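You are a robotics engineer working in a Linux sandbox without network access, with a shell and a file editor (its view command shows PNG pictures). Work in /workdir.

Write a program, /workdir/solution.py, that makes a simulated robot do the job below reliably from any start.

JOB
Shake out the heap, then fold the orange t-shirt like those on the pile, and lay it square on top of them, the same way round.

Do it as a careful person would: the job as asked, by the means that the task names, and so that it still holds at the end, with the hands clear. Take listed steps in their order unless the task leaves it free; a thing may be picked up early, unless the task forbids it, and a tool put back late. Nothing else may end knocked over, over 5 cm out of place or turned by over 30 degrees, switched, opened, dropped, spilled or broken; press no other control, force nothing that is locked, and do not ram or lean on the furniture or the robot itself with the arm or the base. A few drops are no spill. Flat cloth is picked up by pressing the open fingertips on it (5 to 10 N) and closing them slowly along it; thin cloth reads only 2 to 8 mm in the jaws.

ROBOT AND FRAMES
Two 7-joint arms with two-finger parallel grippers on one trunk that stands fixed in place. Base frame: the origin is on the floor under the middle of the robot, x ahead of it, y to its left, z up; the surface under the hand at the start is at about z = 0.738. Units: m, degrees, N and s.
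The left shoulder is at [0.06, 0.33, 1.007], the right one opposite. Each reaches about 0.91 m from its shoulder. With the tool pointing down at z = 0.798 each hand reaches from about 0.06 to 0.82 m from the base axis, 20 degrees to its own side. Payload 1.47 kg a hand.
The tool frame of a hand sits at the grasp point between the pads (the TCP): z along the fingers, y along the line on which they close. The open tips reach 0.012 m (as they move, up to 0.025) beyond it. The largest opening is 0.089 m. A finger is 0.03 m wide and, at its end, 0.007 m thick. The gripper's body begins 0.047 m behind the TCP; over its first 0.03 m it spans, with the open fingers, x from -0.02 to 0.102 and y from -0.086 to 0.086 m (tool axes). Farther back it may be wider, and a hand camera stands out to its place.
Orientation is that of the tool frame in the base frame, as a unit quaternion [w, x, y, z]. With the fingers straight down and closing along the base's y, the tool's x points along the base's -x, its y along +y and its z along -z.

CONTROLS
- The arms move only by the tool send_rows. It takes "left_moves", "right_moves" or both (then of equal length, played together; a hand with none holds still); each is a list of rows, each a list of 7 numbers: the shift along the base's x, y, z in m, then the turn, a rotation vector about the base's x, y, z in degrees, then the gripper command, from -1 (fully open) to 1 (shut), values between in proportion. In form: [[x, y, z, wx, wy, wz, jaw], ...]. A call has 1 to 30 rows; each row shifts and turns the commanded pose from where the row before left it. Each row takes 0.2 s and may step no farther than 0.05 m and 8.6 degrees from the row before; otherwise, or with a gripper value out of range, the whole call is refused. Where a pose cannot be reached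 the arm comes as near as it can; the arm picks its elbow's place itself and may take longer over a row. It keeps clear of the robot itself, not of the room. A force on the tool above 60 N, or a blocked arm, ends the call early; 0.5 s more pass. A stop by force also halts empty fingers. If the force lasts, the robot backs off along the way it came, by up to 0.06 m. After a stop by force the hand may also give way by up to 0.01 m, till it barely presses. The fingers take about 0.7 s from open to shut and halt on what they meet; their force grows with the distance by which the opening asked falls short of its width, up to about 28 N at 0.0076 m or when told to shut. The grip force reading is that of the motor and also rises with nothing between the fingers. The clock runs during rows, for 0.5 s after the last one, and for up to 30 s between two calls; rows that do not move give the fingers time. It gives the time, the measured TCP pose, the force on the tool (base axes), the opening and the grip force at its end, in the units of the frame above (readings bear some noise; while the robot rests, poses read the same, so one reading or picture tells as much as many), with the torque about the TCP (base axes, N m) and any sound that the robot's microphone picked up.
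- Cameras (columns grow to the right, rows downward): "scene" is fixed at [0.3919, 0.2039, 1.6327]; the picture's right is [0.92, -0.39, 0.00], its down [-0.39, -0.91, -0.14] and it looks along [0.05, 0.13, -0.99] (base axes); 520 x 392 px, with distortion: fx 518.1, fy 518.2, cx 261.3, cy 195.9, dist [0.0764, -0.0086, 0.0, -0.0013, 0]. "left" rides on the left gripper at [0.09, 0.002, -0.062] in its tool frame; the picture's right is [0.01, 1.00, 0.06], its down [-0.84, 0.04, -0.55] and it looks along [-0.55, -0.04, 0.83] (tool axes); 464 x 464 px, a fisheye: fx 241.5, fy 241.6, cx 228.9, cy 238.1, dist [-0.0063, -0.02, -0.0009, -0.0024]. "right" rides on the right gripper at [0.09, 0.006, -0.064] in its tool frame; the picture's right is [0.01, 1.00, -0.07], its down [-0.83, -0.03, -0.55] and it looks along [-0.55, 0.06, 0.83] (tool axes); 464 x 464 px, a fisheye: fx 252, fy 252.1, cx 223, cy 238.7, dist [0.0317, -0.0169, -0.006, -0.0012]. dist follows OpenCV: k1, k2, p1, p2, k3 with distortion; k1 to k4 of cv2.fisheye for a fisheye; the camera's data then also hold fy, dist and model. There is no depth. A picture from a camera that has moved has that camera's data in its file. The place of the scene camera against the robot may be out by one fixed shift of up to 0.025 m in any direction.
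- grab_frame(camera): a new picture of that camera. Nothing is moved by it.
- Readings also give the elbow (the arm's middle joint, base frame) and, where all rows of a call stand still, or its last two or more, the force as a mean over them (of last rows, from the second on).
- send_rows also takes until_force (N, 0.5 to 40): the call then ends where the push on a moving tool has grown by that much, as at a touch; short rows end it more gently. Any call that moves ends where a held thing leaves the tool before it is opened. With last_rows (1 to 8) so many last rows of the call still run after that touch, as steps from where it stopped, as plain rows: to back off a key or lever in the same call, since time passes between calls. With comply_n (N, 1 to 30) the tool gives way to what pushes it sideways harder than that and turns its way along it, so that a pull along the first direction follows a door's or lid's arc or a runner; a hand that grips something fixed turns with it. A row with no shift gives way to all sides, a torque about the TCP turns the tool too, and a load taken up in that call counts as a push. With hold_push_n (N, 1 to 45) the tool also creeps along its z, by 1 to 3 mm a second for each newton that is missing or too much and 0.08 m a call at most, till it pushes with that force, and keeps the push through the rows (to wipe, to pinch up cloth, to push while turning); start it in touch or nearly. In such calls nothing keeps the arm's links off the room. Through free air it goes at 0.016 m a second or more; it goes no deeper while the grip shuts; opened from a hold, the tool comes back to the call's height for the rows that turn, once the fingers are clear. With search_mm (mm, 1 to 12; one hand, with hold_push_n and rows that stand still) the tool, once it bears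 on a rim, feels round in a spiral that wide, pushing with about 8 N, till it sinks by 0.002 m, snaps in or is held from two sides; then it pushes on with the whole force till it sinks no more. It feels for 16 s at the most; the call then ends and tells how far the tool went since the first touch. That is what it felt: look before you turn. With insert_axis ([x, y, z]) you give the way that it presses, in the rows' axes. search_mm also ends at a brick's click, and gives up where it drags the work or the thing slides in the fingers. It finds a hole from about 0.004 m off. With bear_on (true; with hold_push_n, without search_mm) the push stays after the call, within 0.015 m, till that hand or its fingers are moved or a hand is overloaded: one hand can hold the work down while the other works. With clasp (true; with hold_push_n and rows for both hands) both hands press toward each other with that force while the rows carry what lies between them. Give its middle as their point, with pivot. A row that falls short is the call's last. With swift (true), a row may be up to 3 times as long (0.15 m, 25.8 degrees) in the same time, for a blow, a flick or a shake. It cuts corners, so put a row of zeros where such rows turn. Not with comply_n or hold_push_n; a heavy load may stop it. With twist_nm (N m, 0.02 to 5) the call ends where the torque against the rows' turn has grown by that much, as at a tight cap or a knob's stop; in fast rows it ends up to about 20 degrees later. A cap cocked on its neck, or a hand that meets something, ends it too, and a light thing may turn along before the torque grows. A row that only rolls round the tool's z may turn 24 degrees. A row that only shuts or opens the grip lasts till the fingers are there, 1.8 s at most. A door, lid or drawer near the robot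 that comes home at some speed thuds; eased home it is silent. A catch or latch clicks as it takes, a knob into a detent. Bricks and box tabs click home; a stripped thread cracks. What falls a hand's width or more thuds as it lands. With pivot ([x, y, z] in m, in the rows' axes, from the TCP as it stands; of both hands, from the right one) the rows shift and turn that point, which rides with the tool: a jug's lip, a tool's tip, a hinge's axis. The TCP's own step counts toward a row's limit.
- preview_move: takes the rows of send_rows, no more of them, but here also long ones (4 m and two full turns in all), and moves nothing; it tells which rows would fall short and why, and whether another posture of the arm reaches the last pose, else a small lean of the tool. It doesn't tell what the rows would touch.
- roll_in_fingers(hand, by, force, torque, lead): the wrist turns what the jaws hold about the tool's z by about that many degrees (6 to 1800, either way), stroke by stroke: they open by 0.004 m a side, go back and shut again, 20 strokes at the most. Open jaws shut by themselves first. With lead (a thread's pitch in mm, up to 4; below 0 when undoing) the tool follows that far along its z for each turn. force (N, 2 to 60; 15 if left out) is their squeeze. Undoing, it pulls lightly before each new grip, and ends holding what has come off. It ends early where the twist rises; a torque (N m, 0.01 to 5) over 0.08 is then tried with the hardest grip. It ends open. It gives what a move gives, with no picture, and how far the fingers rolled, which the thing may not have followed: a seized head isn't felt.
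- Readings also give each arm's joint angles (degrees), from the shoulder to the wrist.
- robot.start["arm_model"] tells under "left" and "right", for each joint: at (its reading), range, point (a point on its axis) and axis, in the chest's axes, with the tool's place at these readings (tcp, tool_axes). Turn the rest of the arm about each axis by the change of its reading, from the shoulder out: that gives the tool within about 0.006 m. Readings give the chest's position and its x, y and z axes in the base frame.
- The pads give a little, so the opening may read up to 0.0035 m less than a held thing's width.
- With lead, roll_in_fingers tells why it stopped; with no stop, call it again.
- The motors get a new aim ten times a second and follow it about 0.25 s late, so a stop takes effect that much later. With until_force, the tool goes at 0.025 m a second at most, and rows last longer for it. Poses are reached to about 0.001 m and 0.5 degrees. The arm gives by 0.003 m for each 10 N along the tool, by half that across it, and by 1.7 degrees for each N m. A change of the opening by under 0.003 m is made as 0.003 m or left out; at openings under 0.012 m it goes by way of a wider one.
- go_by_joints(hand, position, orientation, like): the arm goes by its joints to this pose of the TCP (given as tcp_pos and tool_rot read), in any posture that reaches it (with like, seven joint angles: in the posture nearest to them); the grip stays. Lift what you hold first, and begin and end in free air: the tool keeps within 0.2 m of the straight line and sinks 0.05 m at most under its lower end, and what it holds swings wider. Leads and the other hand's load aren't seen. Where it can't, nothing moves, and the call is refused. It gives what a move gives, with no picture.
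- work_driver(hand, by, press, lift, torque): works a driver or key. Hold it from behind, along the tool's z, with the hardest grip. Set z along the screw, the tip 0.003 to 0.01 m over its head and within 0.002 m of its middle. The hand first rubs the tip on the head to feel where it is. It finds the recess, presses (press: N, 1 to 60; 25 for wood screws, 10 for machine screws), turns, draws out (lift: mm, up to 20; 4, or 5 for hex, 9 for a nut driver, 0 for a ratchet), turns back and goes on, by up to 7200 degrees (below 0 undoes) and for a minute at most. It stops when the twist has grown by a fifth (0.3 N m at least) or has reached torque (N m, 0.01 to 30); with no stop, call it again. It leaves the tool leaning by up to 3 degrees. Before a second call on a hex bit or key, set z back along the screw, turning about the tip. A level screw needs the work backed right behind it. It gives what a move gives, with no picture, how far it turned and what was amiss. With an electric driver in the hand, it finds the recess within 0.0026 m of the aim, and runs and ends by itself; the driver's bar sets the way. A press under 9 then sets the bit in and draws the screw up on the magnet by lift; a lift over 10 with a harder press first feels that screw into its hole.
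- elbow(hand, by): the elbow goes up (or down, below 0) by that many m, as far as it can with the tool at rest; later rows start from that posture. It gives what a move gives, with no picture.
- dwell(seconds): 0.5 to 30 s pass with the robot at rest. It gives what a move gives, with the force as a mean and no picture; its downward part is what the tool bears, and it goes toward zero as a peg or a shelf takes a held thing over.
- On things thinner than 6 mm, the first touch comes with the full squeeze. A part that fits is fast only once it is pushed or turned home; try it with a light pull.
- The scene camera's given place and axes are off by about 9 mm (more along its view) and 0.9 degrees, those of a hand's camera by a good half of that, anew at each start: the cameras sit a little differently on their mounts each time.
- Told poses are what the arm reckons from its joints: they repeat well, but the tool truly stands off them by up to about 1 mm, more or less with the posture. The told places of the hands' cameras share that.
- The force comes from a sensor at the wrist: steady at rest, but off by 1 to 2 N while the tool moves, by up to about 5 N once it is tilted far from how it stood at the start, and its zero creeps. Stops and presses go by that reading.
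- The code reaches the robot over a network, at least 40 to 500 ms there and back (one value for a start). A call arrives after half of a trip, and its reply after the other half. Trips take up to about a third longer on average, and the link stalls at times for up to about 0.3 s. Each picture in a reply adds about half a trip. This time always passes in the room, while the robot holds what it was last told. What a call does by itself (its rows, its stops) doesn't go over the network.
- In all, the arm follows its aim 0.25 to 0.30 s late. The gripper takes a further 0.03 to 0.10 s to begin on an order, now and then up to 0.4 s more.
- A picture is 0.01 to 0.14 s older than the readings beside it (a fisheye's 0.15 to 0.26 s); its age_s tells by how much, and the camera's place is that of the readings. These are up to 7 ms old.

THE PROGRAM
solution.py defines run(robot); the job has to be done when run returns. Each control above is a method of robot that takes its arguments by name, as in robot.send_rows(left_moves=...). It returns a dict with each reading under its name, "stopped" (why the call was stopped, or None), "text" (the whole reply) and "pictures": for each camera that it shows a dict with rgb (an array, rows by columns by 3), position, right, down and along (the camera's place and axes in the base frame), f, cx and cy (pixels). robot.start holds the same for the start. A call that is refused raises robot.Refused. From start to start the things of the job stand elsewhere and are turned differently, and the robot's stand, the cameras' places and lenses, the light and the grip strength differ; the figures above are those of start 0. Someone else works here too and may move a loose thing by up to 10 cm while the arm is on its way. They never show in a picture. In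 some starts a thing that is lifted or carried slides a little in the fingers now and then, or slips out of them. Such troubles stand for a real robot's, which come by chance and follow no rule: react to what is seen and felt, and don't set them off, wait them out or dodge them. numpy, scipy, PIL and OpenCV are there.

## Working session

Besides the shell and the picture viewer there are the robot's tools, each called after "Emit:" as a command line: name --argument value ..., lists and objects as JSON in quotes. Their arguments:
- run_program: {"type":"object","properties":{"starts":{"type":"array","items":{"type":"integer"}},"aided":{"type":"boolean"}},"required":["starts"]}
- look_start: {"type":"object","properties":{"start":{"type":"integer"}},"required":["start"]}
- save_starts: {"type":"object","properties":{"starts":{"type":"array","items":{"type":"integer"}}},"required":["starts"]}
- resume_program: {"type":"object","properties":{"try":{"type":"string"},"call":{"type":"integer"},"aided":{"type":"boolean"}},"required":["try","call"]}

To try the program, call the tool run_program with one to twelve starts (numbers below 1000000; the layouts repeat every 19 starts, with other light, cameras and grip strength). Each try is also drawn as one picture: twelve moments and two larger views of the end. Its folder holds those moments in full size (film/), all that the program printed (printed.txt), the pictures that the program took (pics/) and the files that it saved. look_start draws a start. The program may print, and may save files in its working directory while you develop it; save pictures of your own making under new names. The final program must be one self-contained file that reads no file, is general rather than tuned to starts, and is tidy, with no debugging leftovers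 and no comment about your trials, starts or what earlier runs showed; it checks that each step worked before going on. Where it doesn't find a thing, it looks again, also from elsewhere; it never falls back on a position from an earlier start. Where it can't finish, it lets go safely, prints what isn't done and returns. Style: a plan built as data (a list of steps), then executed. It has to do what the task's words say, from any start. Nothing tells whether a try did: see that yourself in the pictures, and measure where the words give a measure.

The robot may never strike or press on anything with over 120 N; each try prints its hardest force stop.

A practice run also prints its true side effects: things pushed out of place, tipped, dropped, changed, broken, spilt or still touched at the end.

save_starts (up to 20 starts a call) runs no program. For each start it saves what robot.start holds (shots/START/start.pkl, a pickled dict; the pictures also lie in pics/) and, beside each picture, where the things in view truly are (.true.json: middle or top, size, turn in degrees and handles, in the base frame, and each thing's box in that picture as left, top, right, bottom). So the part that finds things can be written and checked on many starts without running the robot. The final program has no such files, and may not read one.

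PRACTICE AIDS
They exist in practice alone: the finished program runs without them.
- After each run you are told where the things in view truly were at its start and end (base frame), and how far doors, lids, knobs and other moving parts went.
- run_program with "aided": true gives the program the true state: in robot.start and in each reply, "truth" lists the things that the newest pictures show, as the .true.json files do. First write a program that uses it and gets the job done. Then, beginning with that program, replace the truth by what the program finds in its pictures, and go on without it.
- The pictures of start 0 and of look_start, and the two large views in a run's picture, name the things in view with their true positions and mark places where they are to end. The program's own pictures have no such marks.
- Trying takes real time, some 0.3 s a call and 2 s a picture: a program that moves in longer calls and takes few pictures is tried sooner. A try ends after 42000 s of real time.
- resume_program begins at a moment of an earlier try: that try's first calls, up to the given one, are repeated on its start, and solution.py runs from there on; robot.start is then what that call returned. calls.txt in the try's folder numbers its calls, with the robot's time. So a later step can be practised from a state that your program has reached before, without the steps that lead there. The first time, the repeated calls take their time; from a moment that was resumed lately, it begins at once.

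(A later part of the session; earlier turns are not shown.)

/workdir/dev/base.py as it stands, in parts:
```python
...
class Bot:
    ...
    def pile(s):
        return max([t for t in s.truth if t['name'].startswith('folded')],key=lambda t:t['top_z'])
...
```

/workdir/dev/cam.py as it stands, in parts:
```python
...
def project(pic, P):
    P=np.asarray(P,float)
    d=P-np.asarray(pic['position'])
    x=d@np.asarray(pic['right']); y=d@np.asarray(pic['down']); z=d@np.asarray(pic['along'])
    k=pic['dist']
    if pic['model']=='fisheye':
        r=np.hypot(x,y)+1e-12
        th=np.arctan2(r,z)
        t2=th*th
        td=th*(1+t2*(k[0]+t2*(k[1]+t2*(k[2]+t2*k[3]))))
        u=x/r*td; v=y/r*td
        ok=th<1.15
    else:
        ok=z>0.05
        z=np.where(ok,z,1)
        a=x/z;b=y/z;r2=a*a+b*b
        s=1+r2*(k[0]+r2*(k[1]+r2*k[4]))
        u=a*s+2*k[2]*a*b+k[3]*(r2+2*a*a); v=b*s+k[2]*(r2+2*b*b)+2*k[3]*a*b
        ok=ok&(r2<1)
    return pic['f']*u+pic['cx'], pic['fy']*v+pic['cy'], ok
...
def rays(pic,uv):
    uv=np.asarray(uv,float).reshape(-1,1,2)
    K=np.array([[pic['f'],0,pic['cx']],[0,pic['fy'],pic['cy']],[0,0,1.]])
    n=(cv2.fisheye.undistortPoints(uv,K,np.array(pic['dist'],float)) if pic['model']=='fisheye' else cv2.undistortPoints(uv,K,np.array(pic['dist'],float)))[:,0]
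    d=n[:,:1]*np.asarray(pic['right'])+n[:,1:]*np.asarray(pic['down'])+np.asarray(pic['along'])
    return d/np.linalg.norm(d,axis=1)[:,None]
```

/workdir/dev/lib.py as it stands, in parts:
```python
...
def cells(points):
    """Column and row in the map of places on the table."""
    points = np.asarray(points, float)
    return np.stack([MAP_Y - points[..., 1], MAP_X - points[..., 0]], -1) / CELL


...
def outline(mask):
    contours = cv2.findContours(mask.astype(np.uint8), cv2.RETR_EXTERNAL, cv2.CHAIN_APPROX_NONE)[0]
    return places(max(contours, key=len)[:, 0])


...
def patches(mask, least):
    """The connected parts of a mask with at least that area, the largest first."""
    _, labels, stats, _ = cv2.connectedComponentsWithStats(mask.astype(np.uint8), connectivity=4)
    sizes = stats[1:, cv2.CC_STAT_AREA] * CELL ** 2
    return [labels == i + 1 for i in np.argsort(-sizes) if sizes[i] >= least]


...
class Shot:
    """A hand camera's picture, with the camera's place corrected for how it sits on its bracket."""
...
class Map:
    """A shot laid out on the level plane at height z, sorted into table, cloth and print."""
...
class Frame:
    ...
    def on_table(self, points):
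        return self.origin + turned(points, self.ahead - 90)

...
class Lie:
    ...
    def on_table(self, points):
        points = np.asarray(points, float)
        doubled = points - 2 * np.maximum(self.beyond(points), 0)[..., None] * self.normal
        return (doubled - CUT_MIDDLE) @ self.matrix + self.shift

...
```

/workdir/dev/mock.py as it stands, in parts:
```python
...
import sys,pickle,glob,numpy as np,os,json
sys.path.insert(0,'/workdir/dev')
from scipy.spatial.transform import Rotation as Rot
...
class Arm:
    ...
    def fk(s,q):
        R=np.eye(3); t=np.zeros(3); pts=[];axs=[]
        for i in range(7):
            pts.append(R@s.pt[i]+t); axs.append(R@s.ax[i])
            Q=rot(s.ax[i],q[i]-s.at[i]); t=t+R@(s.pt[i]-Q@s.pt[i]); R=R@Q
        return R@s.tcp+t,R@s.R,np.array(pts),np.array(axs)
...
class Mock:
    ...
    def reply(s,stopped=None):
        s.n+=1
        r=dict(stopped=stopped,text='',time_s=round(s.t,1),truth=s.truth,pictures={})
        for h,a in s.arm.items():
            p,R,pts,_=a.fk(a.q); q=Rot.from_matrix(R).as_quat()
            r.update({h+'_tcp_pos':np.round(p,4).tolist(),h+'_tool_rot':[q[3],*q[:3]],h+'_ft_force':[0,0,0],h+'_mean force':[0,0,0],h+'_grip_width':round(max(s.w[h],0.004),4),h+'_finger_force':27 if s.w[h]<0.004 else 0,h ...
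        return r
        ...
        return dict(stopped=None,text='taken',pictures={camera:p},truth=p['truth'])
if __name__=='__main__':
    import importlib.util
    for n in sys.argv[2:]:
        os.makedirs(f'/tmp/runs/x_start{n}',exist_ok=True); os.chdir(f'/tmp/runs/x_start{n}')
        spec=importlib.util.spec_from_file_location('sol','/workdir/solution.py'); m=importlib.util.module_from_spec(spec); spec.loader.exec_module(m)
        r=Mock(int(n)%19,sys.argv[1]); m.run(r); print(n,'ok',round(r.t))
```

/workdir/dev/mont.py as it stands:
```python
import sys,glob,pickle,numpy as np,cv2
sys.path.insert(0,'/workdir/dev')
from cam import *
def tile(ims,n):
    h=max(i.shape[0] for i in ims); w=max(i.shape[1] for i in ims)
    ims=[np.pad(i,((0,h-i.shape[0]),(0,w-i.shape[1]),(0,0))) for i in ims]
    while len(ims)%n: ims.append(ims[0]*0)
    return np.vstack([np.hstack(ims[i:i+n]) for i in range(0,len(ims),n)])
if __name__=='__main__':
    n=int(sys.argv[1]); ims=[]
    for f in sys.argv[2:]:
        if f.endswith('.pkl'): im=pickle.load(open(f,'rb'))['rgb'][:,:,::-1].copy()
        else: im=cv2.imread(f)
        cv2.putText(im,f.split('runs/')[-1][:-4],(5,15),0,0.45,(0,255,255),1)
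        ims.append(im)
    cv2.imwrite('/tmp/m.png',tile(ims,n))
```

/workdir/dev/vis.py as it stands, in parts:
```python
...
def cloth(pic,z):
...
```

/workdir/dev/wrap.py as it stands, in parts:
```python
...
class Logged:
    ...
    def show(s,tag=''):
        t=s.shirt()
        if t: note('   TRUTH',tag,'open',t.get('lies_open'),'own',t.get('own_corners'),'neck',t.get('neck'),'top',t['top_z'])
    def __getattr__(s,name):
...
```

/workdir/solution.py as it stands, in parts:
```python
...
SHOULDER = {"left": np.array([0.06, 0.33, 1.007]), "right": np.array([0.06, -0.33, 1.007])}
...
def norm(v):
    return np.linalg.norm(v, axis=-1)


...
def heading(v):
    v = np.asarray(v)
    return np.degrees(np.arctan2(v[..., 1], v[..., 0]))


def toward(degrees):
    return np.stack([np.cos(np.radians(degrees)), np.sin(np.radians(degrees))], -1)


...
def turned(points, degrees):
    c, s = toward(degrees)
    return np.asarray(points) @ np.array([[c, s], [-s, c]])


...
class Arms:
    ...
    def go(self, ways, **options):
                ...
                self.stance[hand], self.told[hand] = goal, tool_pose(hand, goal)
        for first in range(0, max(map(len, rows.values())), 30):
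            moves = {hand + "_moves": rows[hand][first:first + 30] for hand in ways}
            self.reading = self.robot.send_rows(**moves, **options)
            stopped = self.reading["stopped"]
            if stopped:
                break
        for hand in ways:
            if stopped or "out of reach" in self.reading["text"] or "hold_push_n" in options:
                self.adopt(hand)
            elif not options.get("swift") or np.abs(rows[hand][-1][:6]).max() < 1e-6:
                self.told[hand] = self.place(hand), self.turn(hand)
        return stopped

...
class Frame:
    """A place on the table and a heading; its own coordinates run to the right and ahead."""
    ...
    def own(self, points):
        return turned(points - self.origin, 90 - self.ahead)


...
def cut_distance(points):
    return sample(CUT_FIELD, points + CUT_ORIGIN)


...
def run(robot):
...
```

View /tmp/m.png

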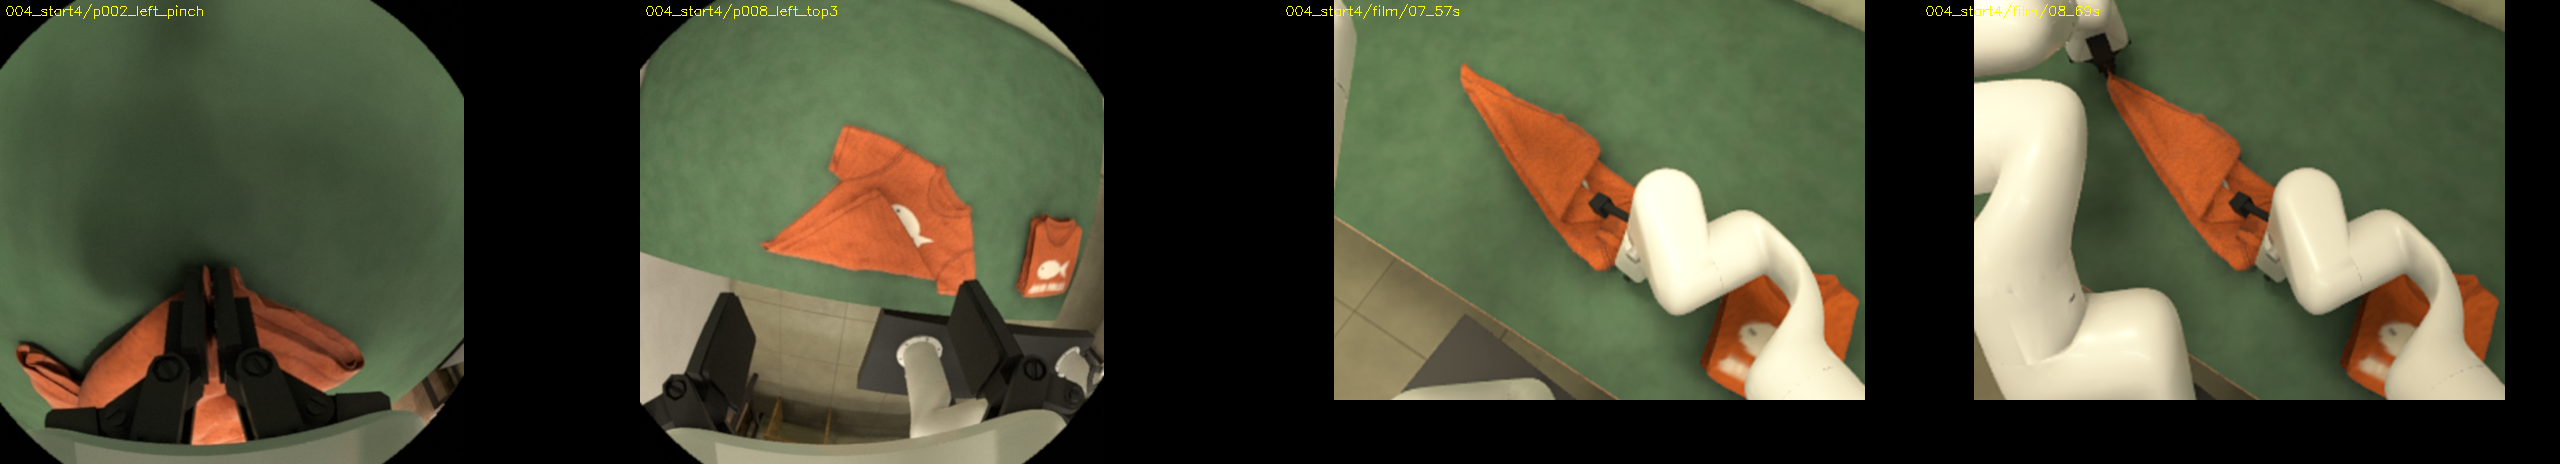

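```bash
cd /workdir; cat > dev/mock2.py <<'E'
"""mock with a toy cloth and drawn pictures: mock2.py starts..."""
import sys,os,shutil,numpy as np,cv2,importlib.util
sys.path.insert(0,'/workdir/dev')
from mock import *
import cam, lib as L
class Cloth:
    def __init__(s,c,z0,rng):
        h=0.019; I,J=np.meshgrid(np.arange(-13,14),np.arange(0,23),indexing='ij'); uv=np.stack([I*h,-0.402+J*h],-1)
        ok=L.cut_distance(uv)<0.005; idx=-np.ones(ok.shape,int); idx[ok]=np.arange(ok.sum()); s.uv=uv[ok]; s.groups=[]; s.z0=z0
        pad=np.pad(idx,3,constant_values=-1); sh=lambda a,b: pad[3+a:3+a+27,3+b:3+b+23]
        for a,b,k in((1,0,1),(0,1,1),(1,1,1),(1,-1,1),(2,0,.3),(0,2,.3)):
            for par in(0,1):
                m=ok&(sh(a,b)>=0)&(((I//a) if a else (J//b))%2==par); i,j=idx[m],sh(a,b)[m]; s.groups.append((i,j,h*np.hypot(a,b),k))
        t=np.concatenate([np.stack([idx,sh(1,0),sh(1,1)],-1).reshape(-1,3),np.stack([idx,sh(1,1),sh(0,1)],-1).reshape(-1,3)]); s.tri=t[(t>=0).all(1)]
        m=s.uv[s.tri].mean(1); s.white=isprint(m)
        q=s.uv-L.CUT_MIDDLE
        for k in range(7):
            n=L.toward(k*130+rng.uniform(0,50)); d=np.maximum(q@n-0.075,0); q=q-2*d[:,None]*n
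        s.p=np.c_[L.turned(q,rng.uniform(0,360))+c,z0+rng.uniform(0,0.002,len(q))]; s.v=s.p*0; s.held={}; s.order=np.zeros(len(q)); s.t=0
    def step(s,a,b,T=0.2):
        if not s.held and np.abs(s.v).max()<0.01 and s.p[:,2].max()<s.z0+0.03: return
        n=int(T/0.002)
        for k in range(n):
            s.v[:,2]-=9.81*0.002; s.v*=0.994; q=s.p+0.002*s.v
            for i,j,l,st in s.groups:
                d=q[j]-q[i]; c=d*(0.5*st*(1-l/(np.sqrt((d*d).sum(1))+1e-9)))[:,None]; q[i]+=c; q[j]-=c
            for h,(i,off) in s.held.items(): q[i]=a[h]+(b[h]-a[h])*(k+1)/n+off
            pen=np.maximum(s.z0-q[:,2],0); q[:,2]+=pen; dx=q[:,:2]-s.p[:,:2]; q[:,:2]-=dx*np.minimum(1,0.9*pen/(np.sqrt((dx*dx).sum(1))+1e-12))[:,None]
            s.v=(q-s.p)/0.002; s.p=q
        s.t+=T; s.order[s.p[:,2]>s.z0+0.01]=s.t
def isprint(m): return (np.hypot(m[...,0]/0.06,(m[...,1]+0.118)/0.03)<1)|((abs(m[...,0])<0.065)&(abs(m[...,1]+0.172)<0.011))
class Mock2(Mock):
    def __init__(s,n):
        super().__init__(n%19); s.rng=np.random.default_rng(n); s.cloth=Cloth(np.array(s.truth[0]['centre'][:2]),s.z0,s.rng)
        T=[t for f in glob.glob(f'/workdir/shots/{n%19}/pics/*.true.json') for t in json.load(open(f))['things'] if t['name'].startswith('folded')]
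        t=max(T,key=lambda t:t['top_z']); c=np.array(t['corners'])[:,:2]; o=np.argsort(c@L.toward(12))
        s.pile=L.Frame(t['centre'][:2],L.heading(c[o[2:]].mean(0)-c[o[:2]].mean(0))); s.edge=s.rng.uniform(0.18,0.3); s.mount=s.rng.normal(0,1,6)*([0.003]*3+[0.005]*3)
        s.tip={h:s.tipof(h) for h in s.arm}; s.film=[]
    def tipof(s,h):
        p,R=s.arm[h].fk(s.arm[h].q)[:2]; return p+R[:,2]*0.02
    def line(s,h):
        p,R,pts,_=s.arm[h].fk(s.arm[h].q); P=np.array([[*L.SHOULDER[h][:2],0.74],L.SHOULDER[h],pts[3],pts[4],pts[5],p-R[:,2]*0.247,p-R[:,2]*0.09]); return np.concatenate([np.linspace(a,b,8) for a,b in zip(P,P[1:])])
    def send_rows(s,left_moves=None,right_moves=None,until_force=None,**kw):
        mv={h:m for h,m in(('left',left_moves),('right',right_moves)) if m is not None}; n={len(m) for m in mv.values()}; assert len(n)==1; n=n.pop(); assert 1<=n<=30; near=9; stop=None; k=s.n
        for i in range(n):
            r=super().send_rows(**{h+'_moves':[m[i]] for h,m in mv.items()},until_force=until_force or kw.get('hold_push_n'),**kw); s.t-=0.8; s.n=k
            new={h:s.tipof(h) for h in s.arm}; C=s.cloth
            for h in mv:
                if s.w[h]>0.01: C.held.pop(h,None)
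                elif h not in C.held and s.w[h]<0.002 and 'hold_push_n' in kw:
                    j=np.where(L.norm(C.p[:,:2]-new[h][:2])<0.018)[0]
                    if len(j): C.held[h]=(j,(C.p[j]-new[h])*[1,1,0])
            C.step(s.tip,new); s.tip=new
            near=min(near,L.norm(s.line('left')[:,None]-s.line('right')).min())
            if until_force:
                stop=r['stopped']
                if len(C.held)==2 and L.norm(new['left']-new['right'])>0.04+L.norm(C.uv[C.held['left'][0]][:,None]-C.uv[C.held['right'][0]]).min(): stop='force'
                if stop: break
        C.step(new,new,0.5); s.t+=0.8
        if near<0.115: print('MOCK: arms near',s.n+1,round(near,3))
        return s.reply(stop)
    def reply(s,stopped=None):
        r=super().reply(stopped)
        for h in s.arm:
            if s.w[h]<0.002 and h not in s.cloth.held: r[h+'_grip_width']=0.0
        return r
    def grab_frame(s,camera):
        s.n+=1; p0=s.start['pictures'][camera]; pic=dict(p0)
        if camera!='scene':
            R0=Rot.from_quat(np.roll(s.start[camera+'_tool_rot'],-1)).as_matrix(); p,R=s.arm[camera].fk(s.arm[camera].q)[:2]; M=R@R0.T
            pic.update(position=p+M@(p0['position']-s.start[camera+'_tcp_pos']),**{k:M@p0[k] for k in('right','down','along')})
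        A=np.array([pic[k] for k in('right','down','along')]); B=Rot.from_rotvec(s.mount[3:]).as_matrix()@A
        true=dict(pic,position=pic['position']+s.mount[:3]@A,right=B[0],down=B[1],along=B[2]); H,W=p0['rgb'].shape[:2]
        d=cam.rays(true,np.stack(np.meshgrid(np.arange(W),np.arange(H)),-1)).reshape(H,W,3)
        hit=lambda z: true['position'][:2]+d[...,:2]*((z-true['position'][2])/np.minimum(d[...,2:],-1e-3))
        im=np.zeros((H,W,3),np.uint8)+np.uint8([150,140,115]); q=hit(s.z0); im[(q[...,0]>s.edge)&(q[...,0]<1.02)&(abs(q[...,1]-0.5)<0.72)]=(95,130,90)
        q=s.pile.own(hit(s.z0+0.038)); m=(abs(q)<[0.087,0.1]).all(-1); im[m]=(215,105,50); im[m&isprint(q-[0,0.097])]=(235,225,200)
        C=s.cloth; u,v,ok=cam.project(true,C.p); px=np.round(np.c_[u,v]*16).astype(np.int32); T=C.p[C.tri]; up=np.cross(T[:,1]-T[:,0],T[:,2]-T[:,0])[:,2]>0
        for k in np.argsort(C.order[C.tri].mean(1)):
            if ok[C.tri[k]].all(): cv2.fillConvexPoly(im,px[C.tri[k]],(235,225,200) if up[k] and C.white[k] else (215,105,50) if up[k] else (195,92,45),shift=4)
        pic['rgb']=cv2.GaussianBlur(im,(0,0),0.7); s.film.append(cv2.resize(im[:320,:,::-1],None,fx=0.5,fy=0.5))
        return dict(stopped=None,text='taken',pictures={camera:pic})
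if __name__=='__main__':
    from mont import tile
    for n in sys.argv[1:]:
        d=f'/tmp/runs/x_start{n}'; os.chdir('/tmp'); shutil.rmtree(d,ignore_errors=True); os.makedirs(d); os.chdir(d)
        spec=importlib.util.spec_from_file_location('sol','/workdir/solution.py'); m=importlib.util.module_from_spec(spec); spec.loader.exec_module(m)
        r=Mock2(int(n)); m.run(r); print(n,'ok',round(r.t),'mount',r.mount.round(4),'pile',r.pile.origin,round(r.pile.ahead,1),r.z0)
        cv2.imwrite('/tmp/m.png',tile(r.film[9:] or r.film,8))
E
time python3 dev/mock2.py 0 1 11; grep -hv '^\[\|half' /tmp/runs/x_start{0,1,11}/log.txt
```

```text
0 ok 49 mount [ 0.0005  0.0002  0.0033 -0.0016 -0.0148 -0.0038] pile [0.486 0.068] 16.8 0.738
1 ok 49 mount [ 0.0023 -0.0036 -0.001  -0.0059  0.0053  0.0043] pile [0.44  0.143] 2.1 0.749
11 ok 48 mount [-0.0024 -0.0001 -0.0007  0.0038 -0.0002 -0.0026] pile [0.504 0.153] -2.0 0.749
mount [ 0.0013  0.0021  0.0012 -0.0029 -0.0124 -0.0031  0.4536  0.0654  0.7787] misses [-0.5309  0.7542  0.0681 -0.2581  0.5552  0.0349  0.2791  0.1892  0.2294 -0.5621 -0.0996 -0.3118 -0.2811  0.1672  0.3166  0.535   0.3031 -0.36   -1.5468 -0.3924]
mount [-0.0002  0.0013  0.0008 -0.     -0.0157 -0.0063  0.4574  0.0692  0.7797] misses [-0.3411  1.1278  0.2551 -0.564   0.2102 -0.8187 -0.2392 -0.0955  0.329   0.3952  0.1576  0.0584 -0.1898 -0.0077 -0.056   0.3189  0.2095 -0.0018 -1.966  -0.7909]
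pile [0.4853 0.0681] 17.8199 [0.1776 0.2045] 0.7797 table 0.738
mount [ 0.0022 -0.0031 -0.0015 -0.0058  0.005   0.0039  0.4078  0.138   0.7879] misses [ 0.1935 -0.379  -0.0854  0.0798 -0.2249  0.1125 -0.0892  0.1707 -0.061  -0.1693  0.2205  0.0219 -0.0721  0.0172  0.5433 -0.7696 -0.3873 -0.7219  0.624   0.489 ]
mount [ 0.0022 -0.0031 -0.0016 -0.0067  0.0048  0.0048  0.4034  0.1403  0.7872] misses [-0.0372  0.001   0.0111  0.1341  0.0883 -0.227   0.2147 -0.0401 -0.3675 -0.0074  0.0686 -0.0814 -0.1115  0.0807  0.5502 -0.7857 -0.3931 -0.8386  0.6001  0.5949]
pile [0.4398 0.1435] 1.1055 [0.1787 0.2051] 0.7872 table 0.749
mount [-0.0023 -0.0002 -0.0002  0.0027  0.0004 -0.0037  0.4765  0.1694  0.7853] misses [ 0.3435  0.1189 -0.6158  0.155  -0.2428  0.4018  0.4232  0.0386  0.0658 -0.0835 -0.5754 -0.2754  0.5507 -0.2856 -0.5658 -0.0523 -0.0376  0.3366  0.0509 -0.462 ]
mount [-0.0021 -0.0007 -0.0004  0.004   0.0008 -0.0017  0.4774  0.1672  0.7854] misses [ 0.2897  0.0139 -0.6616  0.2497 -0.1578  0.2874  0.557   0.0458 -0.2457 -0.0054 -0.5986 -0.3562  0.9476 -0.1465 -0.5227 -0.1749 -0.1011  0.5028  0.0982 -0.2122]
pile [0.5045 0.1678] -4.3528 [0.2092 0.205 ] 0.7854 table 0.749
real	0m8.247s
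user	0m8.033s
sys	0m0.482s
```

Emit:
run_program --starts '[1,2,5,7,11,12,13,14,15,16,17,18]' --aided true

```text
start 1: the program ran to its end; ended at 55 s after 35 calls; force stops 0; side effects: none; picture: runs/005_start1/film.png
truly, at the start (base frame, m): orange t-shirt middle [0.48, 0.391, 0.784], its own corners (two of the hem, then the upper outer ends) [[0.473, 0.347, 0.751], [0.453, 0.398, 0.751], [0.471, 0.507, 0.75], [0.537, 0.351, 0.75]], the middle of its top edge [0.481, 0.421, 0.806], 19% lying open; folded orange t-shirt middle [0.44, 0.143, 0.779]; folded orange t-shirt middle [0.445, 0.149, 0.759]
truly, at the end (base frame, m): orange t-shirt middle [0.48, 0.391, 0.784], its own corners (two of the hem, then the upper outer ends) [[0.473, 0.347, 0.751], [0.453, 0.398, 0.751], [0.471, 0.507, 0.75], [0.537, 0.351, 0.75]], the middle of its top edge [0.481, 0.421, 0.806], 19% lying open; folded orange t-shirt middle [0.44, 0.143, 0.779]; folded orange t-shirt middle [0.445, 0.149, 0.759]

start 2: the program ran to its end; ended at 60 s after 35 calls; force stops 0; side effects: none; picture: runs/005_start2/film.png
truly, at the start (base frame, m): orange t-shirt middle [0.425, 0.317, 0.777], its own corners (two of the hem, then the upper outer ends) [[0.487, 0.31, 0.751], [0.462, 0.292, 0.751], [0.425, 0.234, 0.751], [0.423, 0.4, 0.751]], the middle of its top edge [0.373, 0.266, 0.764], 22% lying open; folded orange t-shirt middle [0.44, 0.075, 0.779]; folded orange t-shirt middle [0.442, 0.083, 0.759]
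truly, at the end (base frame, m): orange t-shirt middle [0.425, 0.317, 0.777], its own corners (two of the hem, then the upper outer ends) [[0.487, 0.31, 0.751], [0.462, 0.292, 0.751], [0.425, 0.234, 0.751], [0.423, 0.4, 0.751]], the middle of its top edge [0.373, 0.266, 0.764], 22% lying open; folded orange t-shirt middle [0.44, 0.075, 0.779]; folded orange t-shirt middle [0.442, 0.083, 0.759]

start 5: the program ran to its end; ended at 55 s after 35 calls; force stops 0; side effects: none; picture: runs/005_start5/film.png
truly, at the start (base frame, m): orange t-shirt middle [0.474, 0.322, 0.775], its own corners (two of the hem, then the upper outer ends) [[0.482, 0.288, 0.741], [0.505, 0.311, 0.741], [0.534, 0.381, 0.74], [0.551, 0.248, 0.744]], the middle of its top edge [0.456, 0.385, 0.745], 17% lying open; folded orange t-shirt middle [0.401, -0.004, 0.769]; folded orange t-shirt middle [0.406, 0.003, 0.749]
truly, at the end (base frame, m): orange t-shirt middle [0.474, 0.322, 0.775], its own corners (two of the hem, then the upper outer ends) [[0.482, 0.288, 0.741], [0.505, 0.311, 0.741], [0.534, 0.381, 0.74], [0.551, 0.248, 0.744]], the middle of its top edge [0.456, 0.385, 0.745], 17% lying open; folded orange t-shirt middle [0.401, -0.004, 0.769]; folded orange t-shirt middle [0.406, 0.003, 0.749]

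start 7: the program ran to its end; ended at 58 s after 35 calls; force stops 0; side effects: none; picture: runs/005_start7/film.png
truly, at the start (base frame, m): orange t-shirt middle [0.449, 0.378, 0.774], its own corners (two of the hem, then the upper outer ends) [[0.528, 0.385, 0.743], [0.456, 0.374, 0.743], [0.397, 0.475, 0.743], [0.505, 0.303, 0.743]], the middle of its top edge [0.365, 0.398, 0.747], 20% lying open; folded orange t-shirt middle [0.47, -0.006, 0.772]; folded orange t-shirt middle [0.476, 0.0, 0.752]
truly, at the end (base frame, m): orange t-shirt middle [0.449, 0.378, 0.774], its own corners (two of the hem, then the upper outer ends) [[0.528, 0.385, 0.743], [0.456, 0.374, 0.743], [0.397, 0.475, 0.743], [0.505, 0.303, 0.743]], the middle of its top edge [0.365, 0.398, 0.747], 20% lying open; folded orange t-shirt middle [0.47, -0.006, 0.772]; folded orange t-shirt middle [0.476, 0.0, 0.752]

start 11: the program ran to its end; ended at 63 s after 35 calls; force stops 0; side effects: none; picture: runs/005_start11/film.png
truly, at the start (base frame, m): orange t-shirt middle [0.446, 0.392, 0.782], its own corners (two of the hem, then the upper outer ends) [[0.507, 0.387, 0.751], [0.458, 0.381, 0.751], [0.395, 0.421, 0.75], [0.504, 0.309, 0.75]], the middle of its top edge [0.397, 0.373, 0.751], 18% lying open; folded orange t-shirt middle [0.504, 0.153, 0.779]; folded orange t-shirt middle [0.509, 0.159, 0.759]
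truly, at the end (base frame, m): orange t-shirt middle [0.446, 0.392, 0.782], its own corners (two of the hem, then the upper outer ends) [[0.507, 0.387, 0.751], [0.458, 0.381, 0.751], [0.395, 0.421, 0.75], [0.504, 0.309, 0.75]], the middle of its top edge [0.397, 0.373, 0.751], 18% lying open; folded orange t-shirt middle [0.504, 0.153, 0.779]; folded orange t-shirt middle [0.509, 0.159, 0.759]

start 12: the program ran to its end; ended at 57 s after 35 calls; force stops 0; side effects: none; picture: runs/005_start12/film.png
truly, at the start (base frame, m): orange t-shirt middle [0.467, 0.289, 0.756], its own corners (two of the hem, then the upper outer ends) [[0.436, 0.22, 0.733], [0.388, 0.262, 0.733], [0.397, 0.366, 0.733], [0.503, 0.205, 0.733]], the middle of its top edge [0.482, 0.363, 0.742], 24% lying open; folded orange t-shirt middle [0.549, 0.015, 0.762]; folded orange t-shirt middle [0.553, 0.023, 0.742]
truly, at the end (base frame, m): orange t-shirt middle [0.467, 0.289, 0.756], its own corners (two of the hem, then the upper outer ends) [[0.436, 0.22, 0.733], [0.388, 0.262, 0.733], [0.397, 0.366, 0.733], [0.503, 0.205, 0.733]], the middle of its top edge [0.482, 0.363, 0.742], 24% lying open; folded orange t-shirt middle [0.549, 0.015, 0.762]; folded orange t-shirt middle [0.553, 0.023, 0.742]

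start 13: the program ran to its end; ended at 57 s after 35 calls; force stops 0; side effects: none; picture: runs/005_start13/film.png
truly, at the start (base frame, m): orange t-shirt middle [0.466, 0.354, 0.769], its own corners (two of the hem, then the upper outer ends) [[0.457, 0.31, 0.736], [0.439, 0.361, 0.736], [0.458, 0.47, 0.735], [0.522, 0.313, 0.735]], the middle of its top edge [0.467, 0.384, 0.791], 19% lying open; folded orange t-shirt middle [0.434, -0.008, 0.764]; folded orange t-shirt middle [0.441, -0.002, 0.744]
truly, at the end (base frame, m): orange t-shirt middle [0.466, 0.354, 0.769], its own corners (two of the hem, then the upper outer ends) [[0.457, 0.31, 0.736], [0.439, 0.361, 0.736], [0.458, 0.47, 0.735], [0.522, 0.313, 0.735]], the middle of its top edge [0.467, 0.384, 0.791], 19% lying open; folded orange t-shirt middle [0.434, -0.008, 0.764]; folded orange t-shirt middle [0.441, -0.002, 0.744]

start 14: the program ran to its end; ended at 65 s after 35 calls; force stops 0; side effects: none; picture: runs/005_start14/film.png
truly, at the start (base frame, m): orange t-shirt middle [0.469, 0.378, 0.769], its own corners (two of the hem, then the upper outer ends) [[0.471, 0.32, 0.742], [0.448, 0.371, 0.742], [0.454, 0.463, 0.742], [0.537, 0.335, 0.741]], the middle of its top edge [0.463, 0.446, 0.759], 20% lying open; folded orange t-shirt middle [0.428, 0.065, 0.77]; folded orange t-shirt middle [0.431, 0.073, 0.75]
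truly, at the end (base frame, m): orange t-shirt middle [0.469, 0.378, 0.769], its own corners (two of the hem, then the upper outer ends) [[0.471, 0.32, 0.742], [0.448, 0.371, 0.742], [0.454, 0.463, 0.742], [0.537, 0.335, 0.741]], the middle of its top edge [0.463, 0.446, 0.759], 20% lying open; folded orange t-shirt middle [0.428, 0.065, 0.77]; folded orange t-shirt middle [0.431, 0.073, 0.75]

start 15: the program ran to its end; ended at 58 s after 35 calls; force stops 0; side effects: none; picture: runs/005_start15/film.png
truly, at the start (base frame, m): orange t-shirt middle [0.455, 0.41, 0.783], its own corners (two of the hem, then the upper outer ends) [[0.46, 0.34, 0.751], [0.467, 0.38, 0.751], [0.39, 0.461, 0.751], [0.563, 0.403, 0.751]], the middle of its top edge [0.421, 0.462, 0.766], 20% lying open; folded orange t-shirt middle [0.417, 0.167, 0.779]; folded orange t-shirt middle [0.424, 0.172, 0.76]
truly, at the end (base frame, m): orange t-shirt middle [0.455, 0.41, 0.783], its own corners (two of the hem, then the upper outer ends) [[0.46, 0.34, 0.751], [0.467, 0.38, 0.751], [0.39, 0.461, 0.751], [0.563, 0.403, 0.751]], the middle of its top edge [0.421, 0.462, 0.766], 20% lying open; folded orange t-shirt middle [0.417, 0.167, 0.779]; folded orange t-shirt middle [0.424, 0.172, 0.76]

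start 16: the program ran to its end; ended at 58 s after 35 calls; force stops 0; side effects: none; picture: runs/005_start16/film.png
truly, at the start (base frame, m): orange t-shirt middle [0.525, 0.361, 0.773], its own corners (two of the hem, then the upper outer ends) [[0.616, 0.449, 0.751], [0.565, 0.444, 0.751], [0.468, 0.474, 0.75], [0.59, 0.294, 0.75]], the middle of its top edge [0.433, 0.371, 0.755], 24% lying open; folded orange t-shirt middle [0.522, 0.034, 0.779]; folded orange t-shirt middle [0.525, 0.042, 0.759]
truly, at the end (base frame, m): orange t-shirt middle [0.525, 0.361, 0.773], its own corners (two of the hem, then the upper outer ends) [[0.616, 0.449, 0.751], [0.565, 0.444, 0.751], [0.468, 0.474, 0.75], [0.59, 0.294, 0.75]], the middle of its top edge [0.433, 0.371, 0.755], 24% lying open; folded orange t-shirt middle [0.522, 0.034, 0.779]; folded orange t-shirt middle [0.525, 0.042, 0.759]

start 17: the program ran to its end; ended at 55 s after 35 calls; force stops 0; side effects: none; picture: runs/005_start17/film.png
truly, at the start (base frame, m): orange t-shirt middle [0.458, 0.369, 0.769], its own corners (two of the hem, then the upper outer ends) [[0.526, 0.392, 0.74], [0.466, 0.396, 0.761], [0.397, 0.441, 0.739], [0.541, 0.305, 0.739]], the middle of its top edge [0.394, 0.385, 0.742], 18% lying open; folded orange t-shirt middle [0.501, 0.124, 0.767]; folded orange t-shirt middle [0.507, 0.131, 0.748]
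truly, at the end (base frame, m): orange t-shirt middle [0.458, 0.369, 0.769], its own corners (two of the hem, then the upper outer ends) [[0.526, 0.392, 0.74], [0.466, 0.396, 0.761], [0.397, 0.441, 0.739], [0.541, 0.305, 0.739]], the middle of its top edge [0.394, 0.385, 0.742], 18% lying open; folded orange t-shirt middle [0.501, 0.124, 0.767]; folded orange t-shirt middle [0.507, 0.131, 0.748]

start 18: the program ran to its end; ended at 56 s after 35 calls; force stops 0; side effects: none; picture: runs/005_start18/film.png
truly, at the start (base frame, m): orange t-shirt middle [0.487, 0.341, 0.777], its own corners (two of the hem, then the upper outer ends) [[0.566, 0.341, 0.747], [0.494, 0.336, 0.747], [0.443, 0.442, 0.747], [0.537, 0.261, 0.747]], the middle of its top edge [0.405, 0.368, 0.751], 20% lying open; folded orange t-shirt middle [0.469, -0.024, 0.775]; folded orange t-shirt middle [0.475, -0.02, 0.755]
truly, at the end (base frame, m): orange t-shirt middle [0.487, 0.341, 0.777], its own corners (two of the hem, then the upper outer ends) [[0.566, 0.341, 0.747], [0.494, 0.336, 0.747], [0.443, 0.442, 0.747], [0.537, 0.261, 0.747]], the middle of its top edge [0.405, 0.368, 0.751], 20% lying open; folded orange t-shirt middle [0.469, -0.024, 0.775]; folded orange t-shirt middle [0.475, -0.02, 0.755]
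```

```bash
cd /workdir; for n in 1 2 5 7 11 12 13 14 15 16 17 18; do echo -n "$n "; grep '^mount' runs/005_start$n/log.txt | tail -1 | python3 -c "
import sys,re,numpy as np
s=sys.stdin.read(); a,b=s.split('misses'); b=np.array(b.strip()[1:-1].split(),float); print(a[6:58],(len(b)-6)//2,abs(b[:-6]).max().round(1),end=' ')"; grep '^pile' runs/005_start$n/log.txt; done; grep -h "EXTRA\|stopped" runs/005_*/log.txt | grep -v find_table | cut -c1-330 | head -20; tail -22 runs/005_start2/log.txt | cut -c1-250; awk '/real/{for(i=1;i<NF;i++) if($i=="real") s+=$(i+1)} END{print s}' runs/005_start2/log.txt
cat > dev/show.py <<'E'
"""show.py N [-m] [-f] files: top views"""
import sys,pickle,numpy as np,cv2
sys.path.insert(0,'/workdir/dev')
import lib as L
from mont import tile
def load(f,dz=0.005,mount=None):
    p=pickle.load(open(f,'rb')); r=p['read']; c=p['cam']; st=p['state']
    shot=L.Shot(p,np.array(r[c+'_tcp_pos']),L.Rotation.from_quat(np.roll(r[c+'_tool_rot'],-1)),(st['mount'] if c=='left' else np.zeros(6)) if mount is None else mount)
    return p,L.Map(shot,st['table']+dz)
def shirt(p):
    for t in p.get('truth') or []:
        if t['name']=='orange t-shirt': return t
def draw(f,opts='',box=(0.85,0.15,1.0,0.1),k=1,dz=0.005):
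    p,v=load(f,dz); t=shirt(p); im=cv2.resize(np.clip(v.colour[...,::-1],0,255).astype(np.uint8),None,fx=k,fy=k,interpolation=cv2.INTER_CUBIC)
    px=lambda q: np.round((L.cells(q)+0.5)*k-0.5).astype(np.int32)
    line=lambda q,c: cv2.polylines(im,[px(q)],True,c,1)
    txt=f.split('runs/')[-1][4:-6].replace('start','')+(' %.2f'%t['lies_open'] if t and 'lies_open' in t else '')
    if 'm' in opts:
        for m,c in((v.cloth,(255,0,0)),(v.white,(255,0,255)),(v.bare,(0,255,0)),(v.seen,(0,0,0))):
            for q in L.patches(m,0.0001): line(L.outline(q),c)
    if 'p' in opts and p['state']['pile']:
        o,a,s=p['state']['pile']; line(L.Frame(o,a).on_table(np.array([(-1,-1),(1,-1),(1,1),(0,0.9),(-1,1)])*s/2),(255,255,255))
    if 't' in opts and t:
        for c in t['own_corners']+[t['neck']]: cv2.circle(im,tuple(px(c[:2]).tolist()),2,(0,255,255),-1)
    a=px([box[0],box[2]]); b=px([box[1],box[3]]); im=im[max(a[1],0):b[1],max(a[0],0):b[0]].copy()
    cv2.putText(im,txt,(3,12),0,0.4,(0,255,255),1); return im
if __name__=='__main__':
    kw=eval('dict(%s)'%sys.argv[2]); cv2.imwrite('/tmp/m.png',tile([draw(f,**kw) for f in sys.argv[3:]],int(sys.argv[1])))
E
python3 dev/show.py 4 "opts='mp',box=(1.1,0.06,1.3,-0.3),k=0.55" runs/005_start*/p*_shoot_l.pkl
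```

```text
1 [ 0.0051 -0.0005 -0.0002  0.0047 -0.0023  0.0013  0. 7 1.8 pile [0.4362 0.1448] 1.6678 [0.1799 0.2097] 0.7825 table 0.7502
2 [-0.0032  0.0038  0.003  -0.0043 -0.0012 -0.0055  0. 7 1.7 pile [0.4356 0.076 ] 28.6605 [0.1829 0.2127] 0.7839 table 0.7504
5 [-0.0066 -0.0019 -0.0011  0.0111 -0.0133  0.0047  0. 7 2.0 pile [ 0.3973 -0.0019] 4.6679 [0.1813 0.2121] 0.7757 table 0.7396
7 [-0.0028 -0.0014 -0.0008  0.0022  0.0001  0.0061  0. 7 1.5 pile [ 0.4666 -0.0039] -1.3715 [0.1817 0.2119] 0.7787 table 0.743
11 [ 0.0014  0.0034  0.0018  0.004  -0.0006 -0.0071  0. 7 0.9 pile [0.5004 0.1547] -2.0222 [0.1806 0.2108] 0.7877 table 0.7495
12 [-0.0029  0.0073  0.0029  0.003   0.0018 -0.0027  0. 7 3.0 pile [0.5442 0.0168] 12.493 [0.1804 0.2107] 0.7685 table 0.7318
13 [-0.003   0.0005 -0.     -0.004  -0.013   0.0038  0. 7 1.7 pile [ 0.4306 -0.0067] -8.3427 [0.1818 0.2119] 0.7677 table 0.7351
14 [-0.0012  0.0018  0.0014  0.0015 -0.0023  0.003   0. 7 2.1 pile [0.4239 0.0662] 21.4245 [0.1803 0.2106] 0.7699 table 0.7412
15 [-0.0009  0.0019  0.0011 -0.     -0.0057  0.0023  0. 7 1.8 pile [0.4138 0.1701] -14.5777 [0.18   0.2098] 0.7848 table 0.7506
16 [-0.0023  0.0011  0.0004  0.0002 -0.0012  0.012   0. 7 1.4 pile [0.5167 0.0343] 17.8796 [0.1814 0.2116] 0.7869 table 0.7501
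17 [0.0022 0.004  0.0026 0.0009 0.0076 0.0028 0.4715 0. 7 0.9 pile [0.4981 0.1262] 0.1977 [0.1813 0.2104] 0.7796 table 0.7387
18 [-0.0061  0.0067  0.003   0.0072  0.0002  0.0035  0. 7 0.8 pile [ 0.4651 -0.022 ] -12.0335 [0.1811 0.2114] 0.789 table 0.7461
mount [-0.0032  0.0038  0.003  -0.0043 -0.0012 -0.0055  0.4125  0.0632  0.7839] misses [ 1.1722  1.6604 -0.5912 -0.5042 -0.3486  0.0217 -0.0323  0.0259  0.4209 -0.7081 -0.501   0.098   0.209  -0.0955 -0.7989  0.9522  0.7388 -0.5333 -0.1457 -0.6856]
pile [0.4356 0.076 ] 28.6605 [0.1829 0.2127] 0.7839 table 0.7504
[24] shoot real 2 t=38.4  l:[0.4202, 0.5501, 1.2796] F[0.0, -0.1, 0.2] w0.0299 q[-20, -5, -14, 71, 5, 105, -32]
[25] shoot real 1
half 0.12 lean 28
[26]  real 2 t=42.1  l:[0.3006, 0.6198, 0.97] F[-0.1, -0.1, 0.4] w0.0598 q[-35, 2, -24, 114, 14, 89, 27] r:[0.3005, 0.3788, 0.9698] F[0.5, -0.4, 0.3] w0.0598 q[34, 44, 47, 84, -29, 30, -7]
half 0.07 lean 28
[27]  real 2 t=45.0  l:[0.3, 0.5707, 0.9698] F[0.1, -0.2, 0.8] w0.0598 q[-33, -7, -22, 124, 13, 86, 32] r:[0.2999, 0.4302, 0.9688] F[0.1, 0.0, -0.1] w0.0598 q[45, 53, 43, 66, -30, 35, -7]
half 0.06 lean 28
[28]  real 1 t=46.2  l:[0.3002, 0.5595, 0.97] F[0.1, -0.1, 0.4] w0.0598 q[-32, -9, -21, 125, 13, 86, 33] r:[0.301, 0.4404, 0.9698] F[0.5, -0.4, -0.2] w0.0598 q[47, 56, 43, 60, -30, 38, -9]
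half 0.055 lean 28
[29]  real 1 t=47.3  l:[0.3001, 0.5549, 0.9702] F[0.3, 0.1, 0.3] w0.0598 q[-32, -10, -21, 126, 13, 86, 34] r:[0.2994, 0.4448, 0.9713] F[0.1, -0.2, 0.0] w0.0598 q[48, 57, 43, 58, -30, 39, -9]
[30]  real 1 t=48.8  l:[0.2997, 0.6555, 0.9695] F[0.2, 0.0, 0.1] w0.0595 q[-37, 8, -26, 107, 15, 91, 24]
half 0.12 lean 28
[31]  real 2 t=52.7  l:[0.5564, 0.2135, 0.971] F[0.0, -0.3, 0.2] w0.0598 q[-6, 0, 10, 122, 34, 50, 95] r:[0.643, -0.0109, 0.9693] F[0.2, -0.5, -0.2] w0.0598 q[-18, 61, 70, 65, -18, 75, -77]
half 0.07 lean 28
[32]  real 2 t=56.3  l:[0.5753, 0.1637, 0.9695] F[0.2, 0.0, 0.6] w0.0598 q[-2, 4, 13, 117, 31, 48, 102] r:[0.6253, 0.0334, 0.9708] F[0.0, 0.1, -0.1] w0.0598 q[-14, 60, 69, 66, -18, 72, -74]
half 0.06 lean 28
[33]  real 1 t=57.5  l:[0.5785, 0.1559, 0.9704] F[0.0, 0.1, 0.2] w0.0598 q[-2, 5, 13, 116, 31, 47, 103] r:[0.6213, 0.0438, 0.9692] F[0.3, -0.5, 0.0] w0.0598 q[-13, 60, 69, 66, -18, 71, -74]
half 0.055 lean 28
[34]  real 1 t=58.6  l:[0.5804, 0.1517, 0.9692] F[-0.1, -0.4, 0.3] w0.0598 q[-1, 6, 13, 116, 31, 46, 103] r:[0.6205, 0.0486, 0.9704] F[0.8, -0.2, 0.0] w0.0598 q[-12, 60, 69, 66, -18, 71, -73]
[35]  real 1 t=59.9  l:[0.5799, 0.2511, 0.9706] F[-0.5, -0.3, 1.0] w0.0598 q[-8, 4, 8, 117, 33, 53, 92]
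46
```

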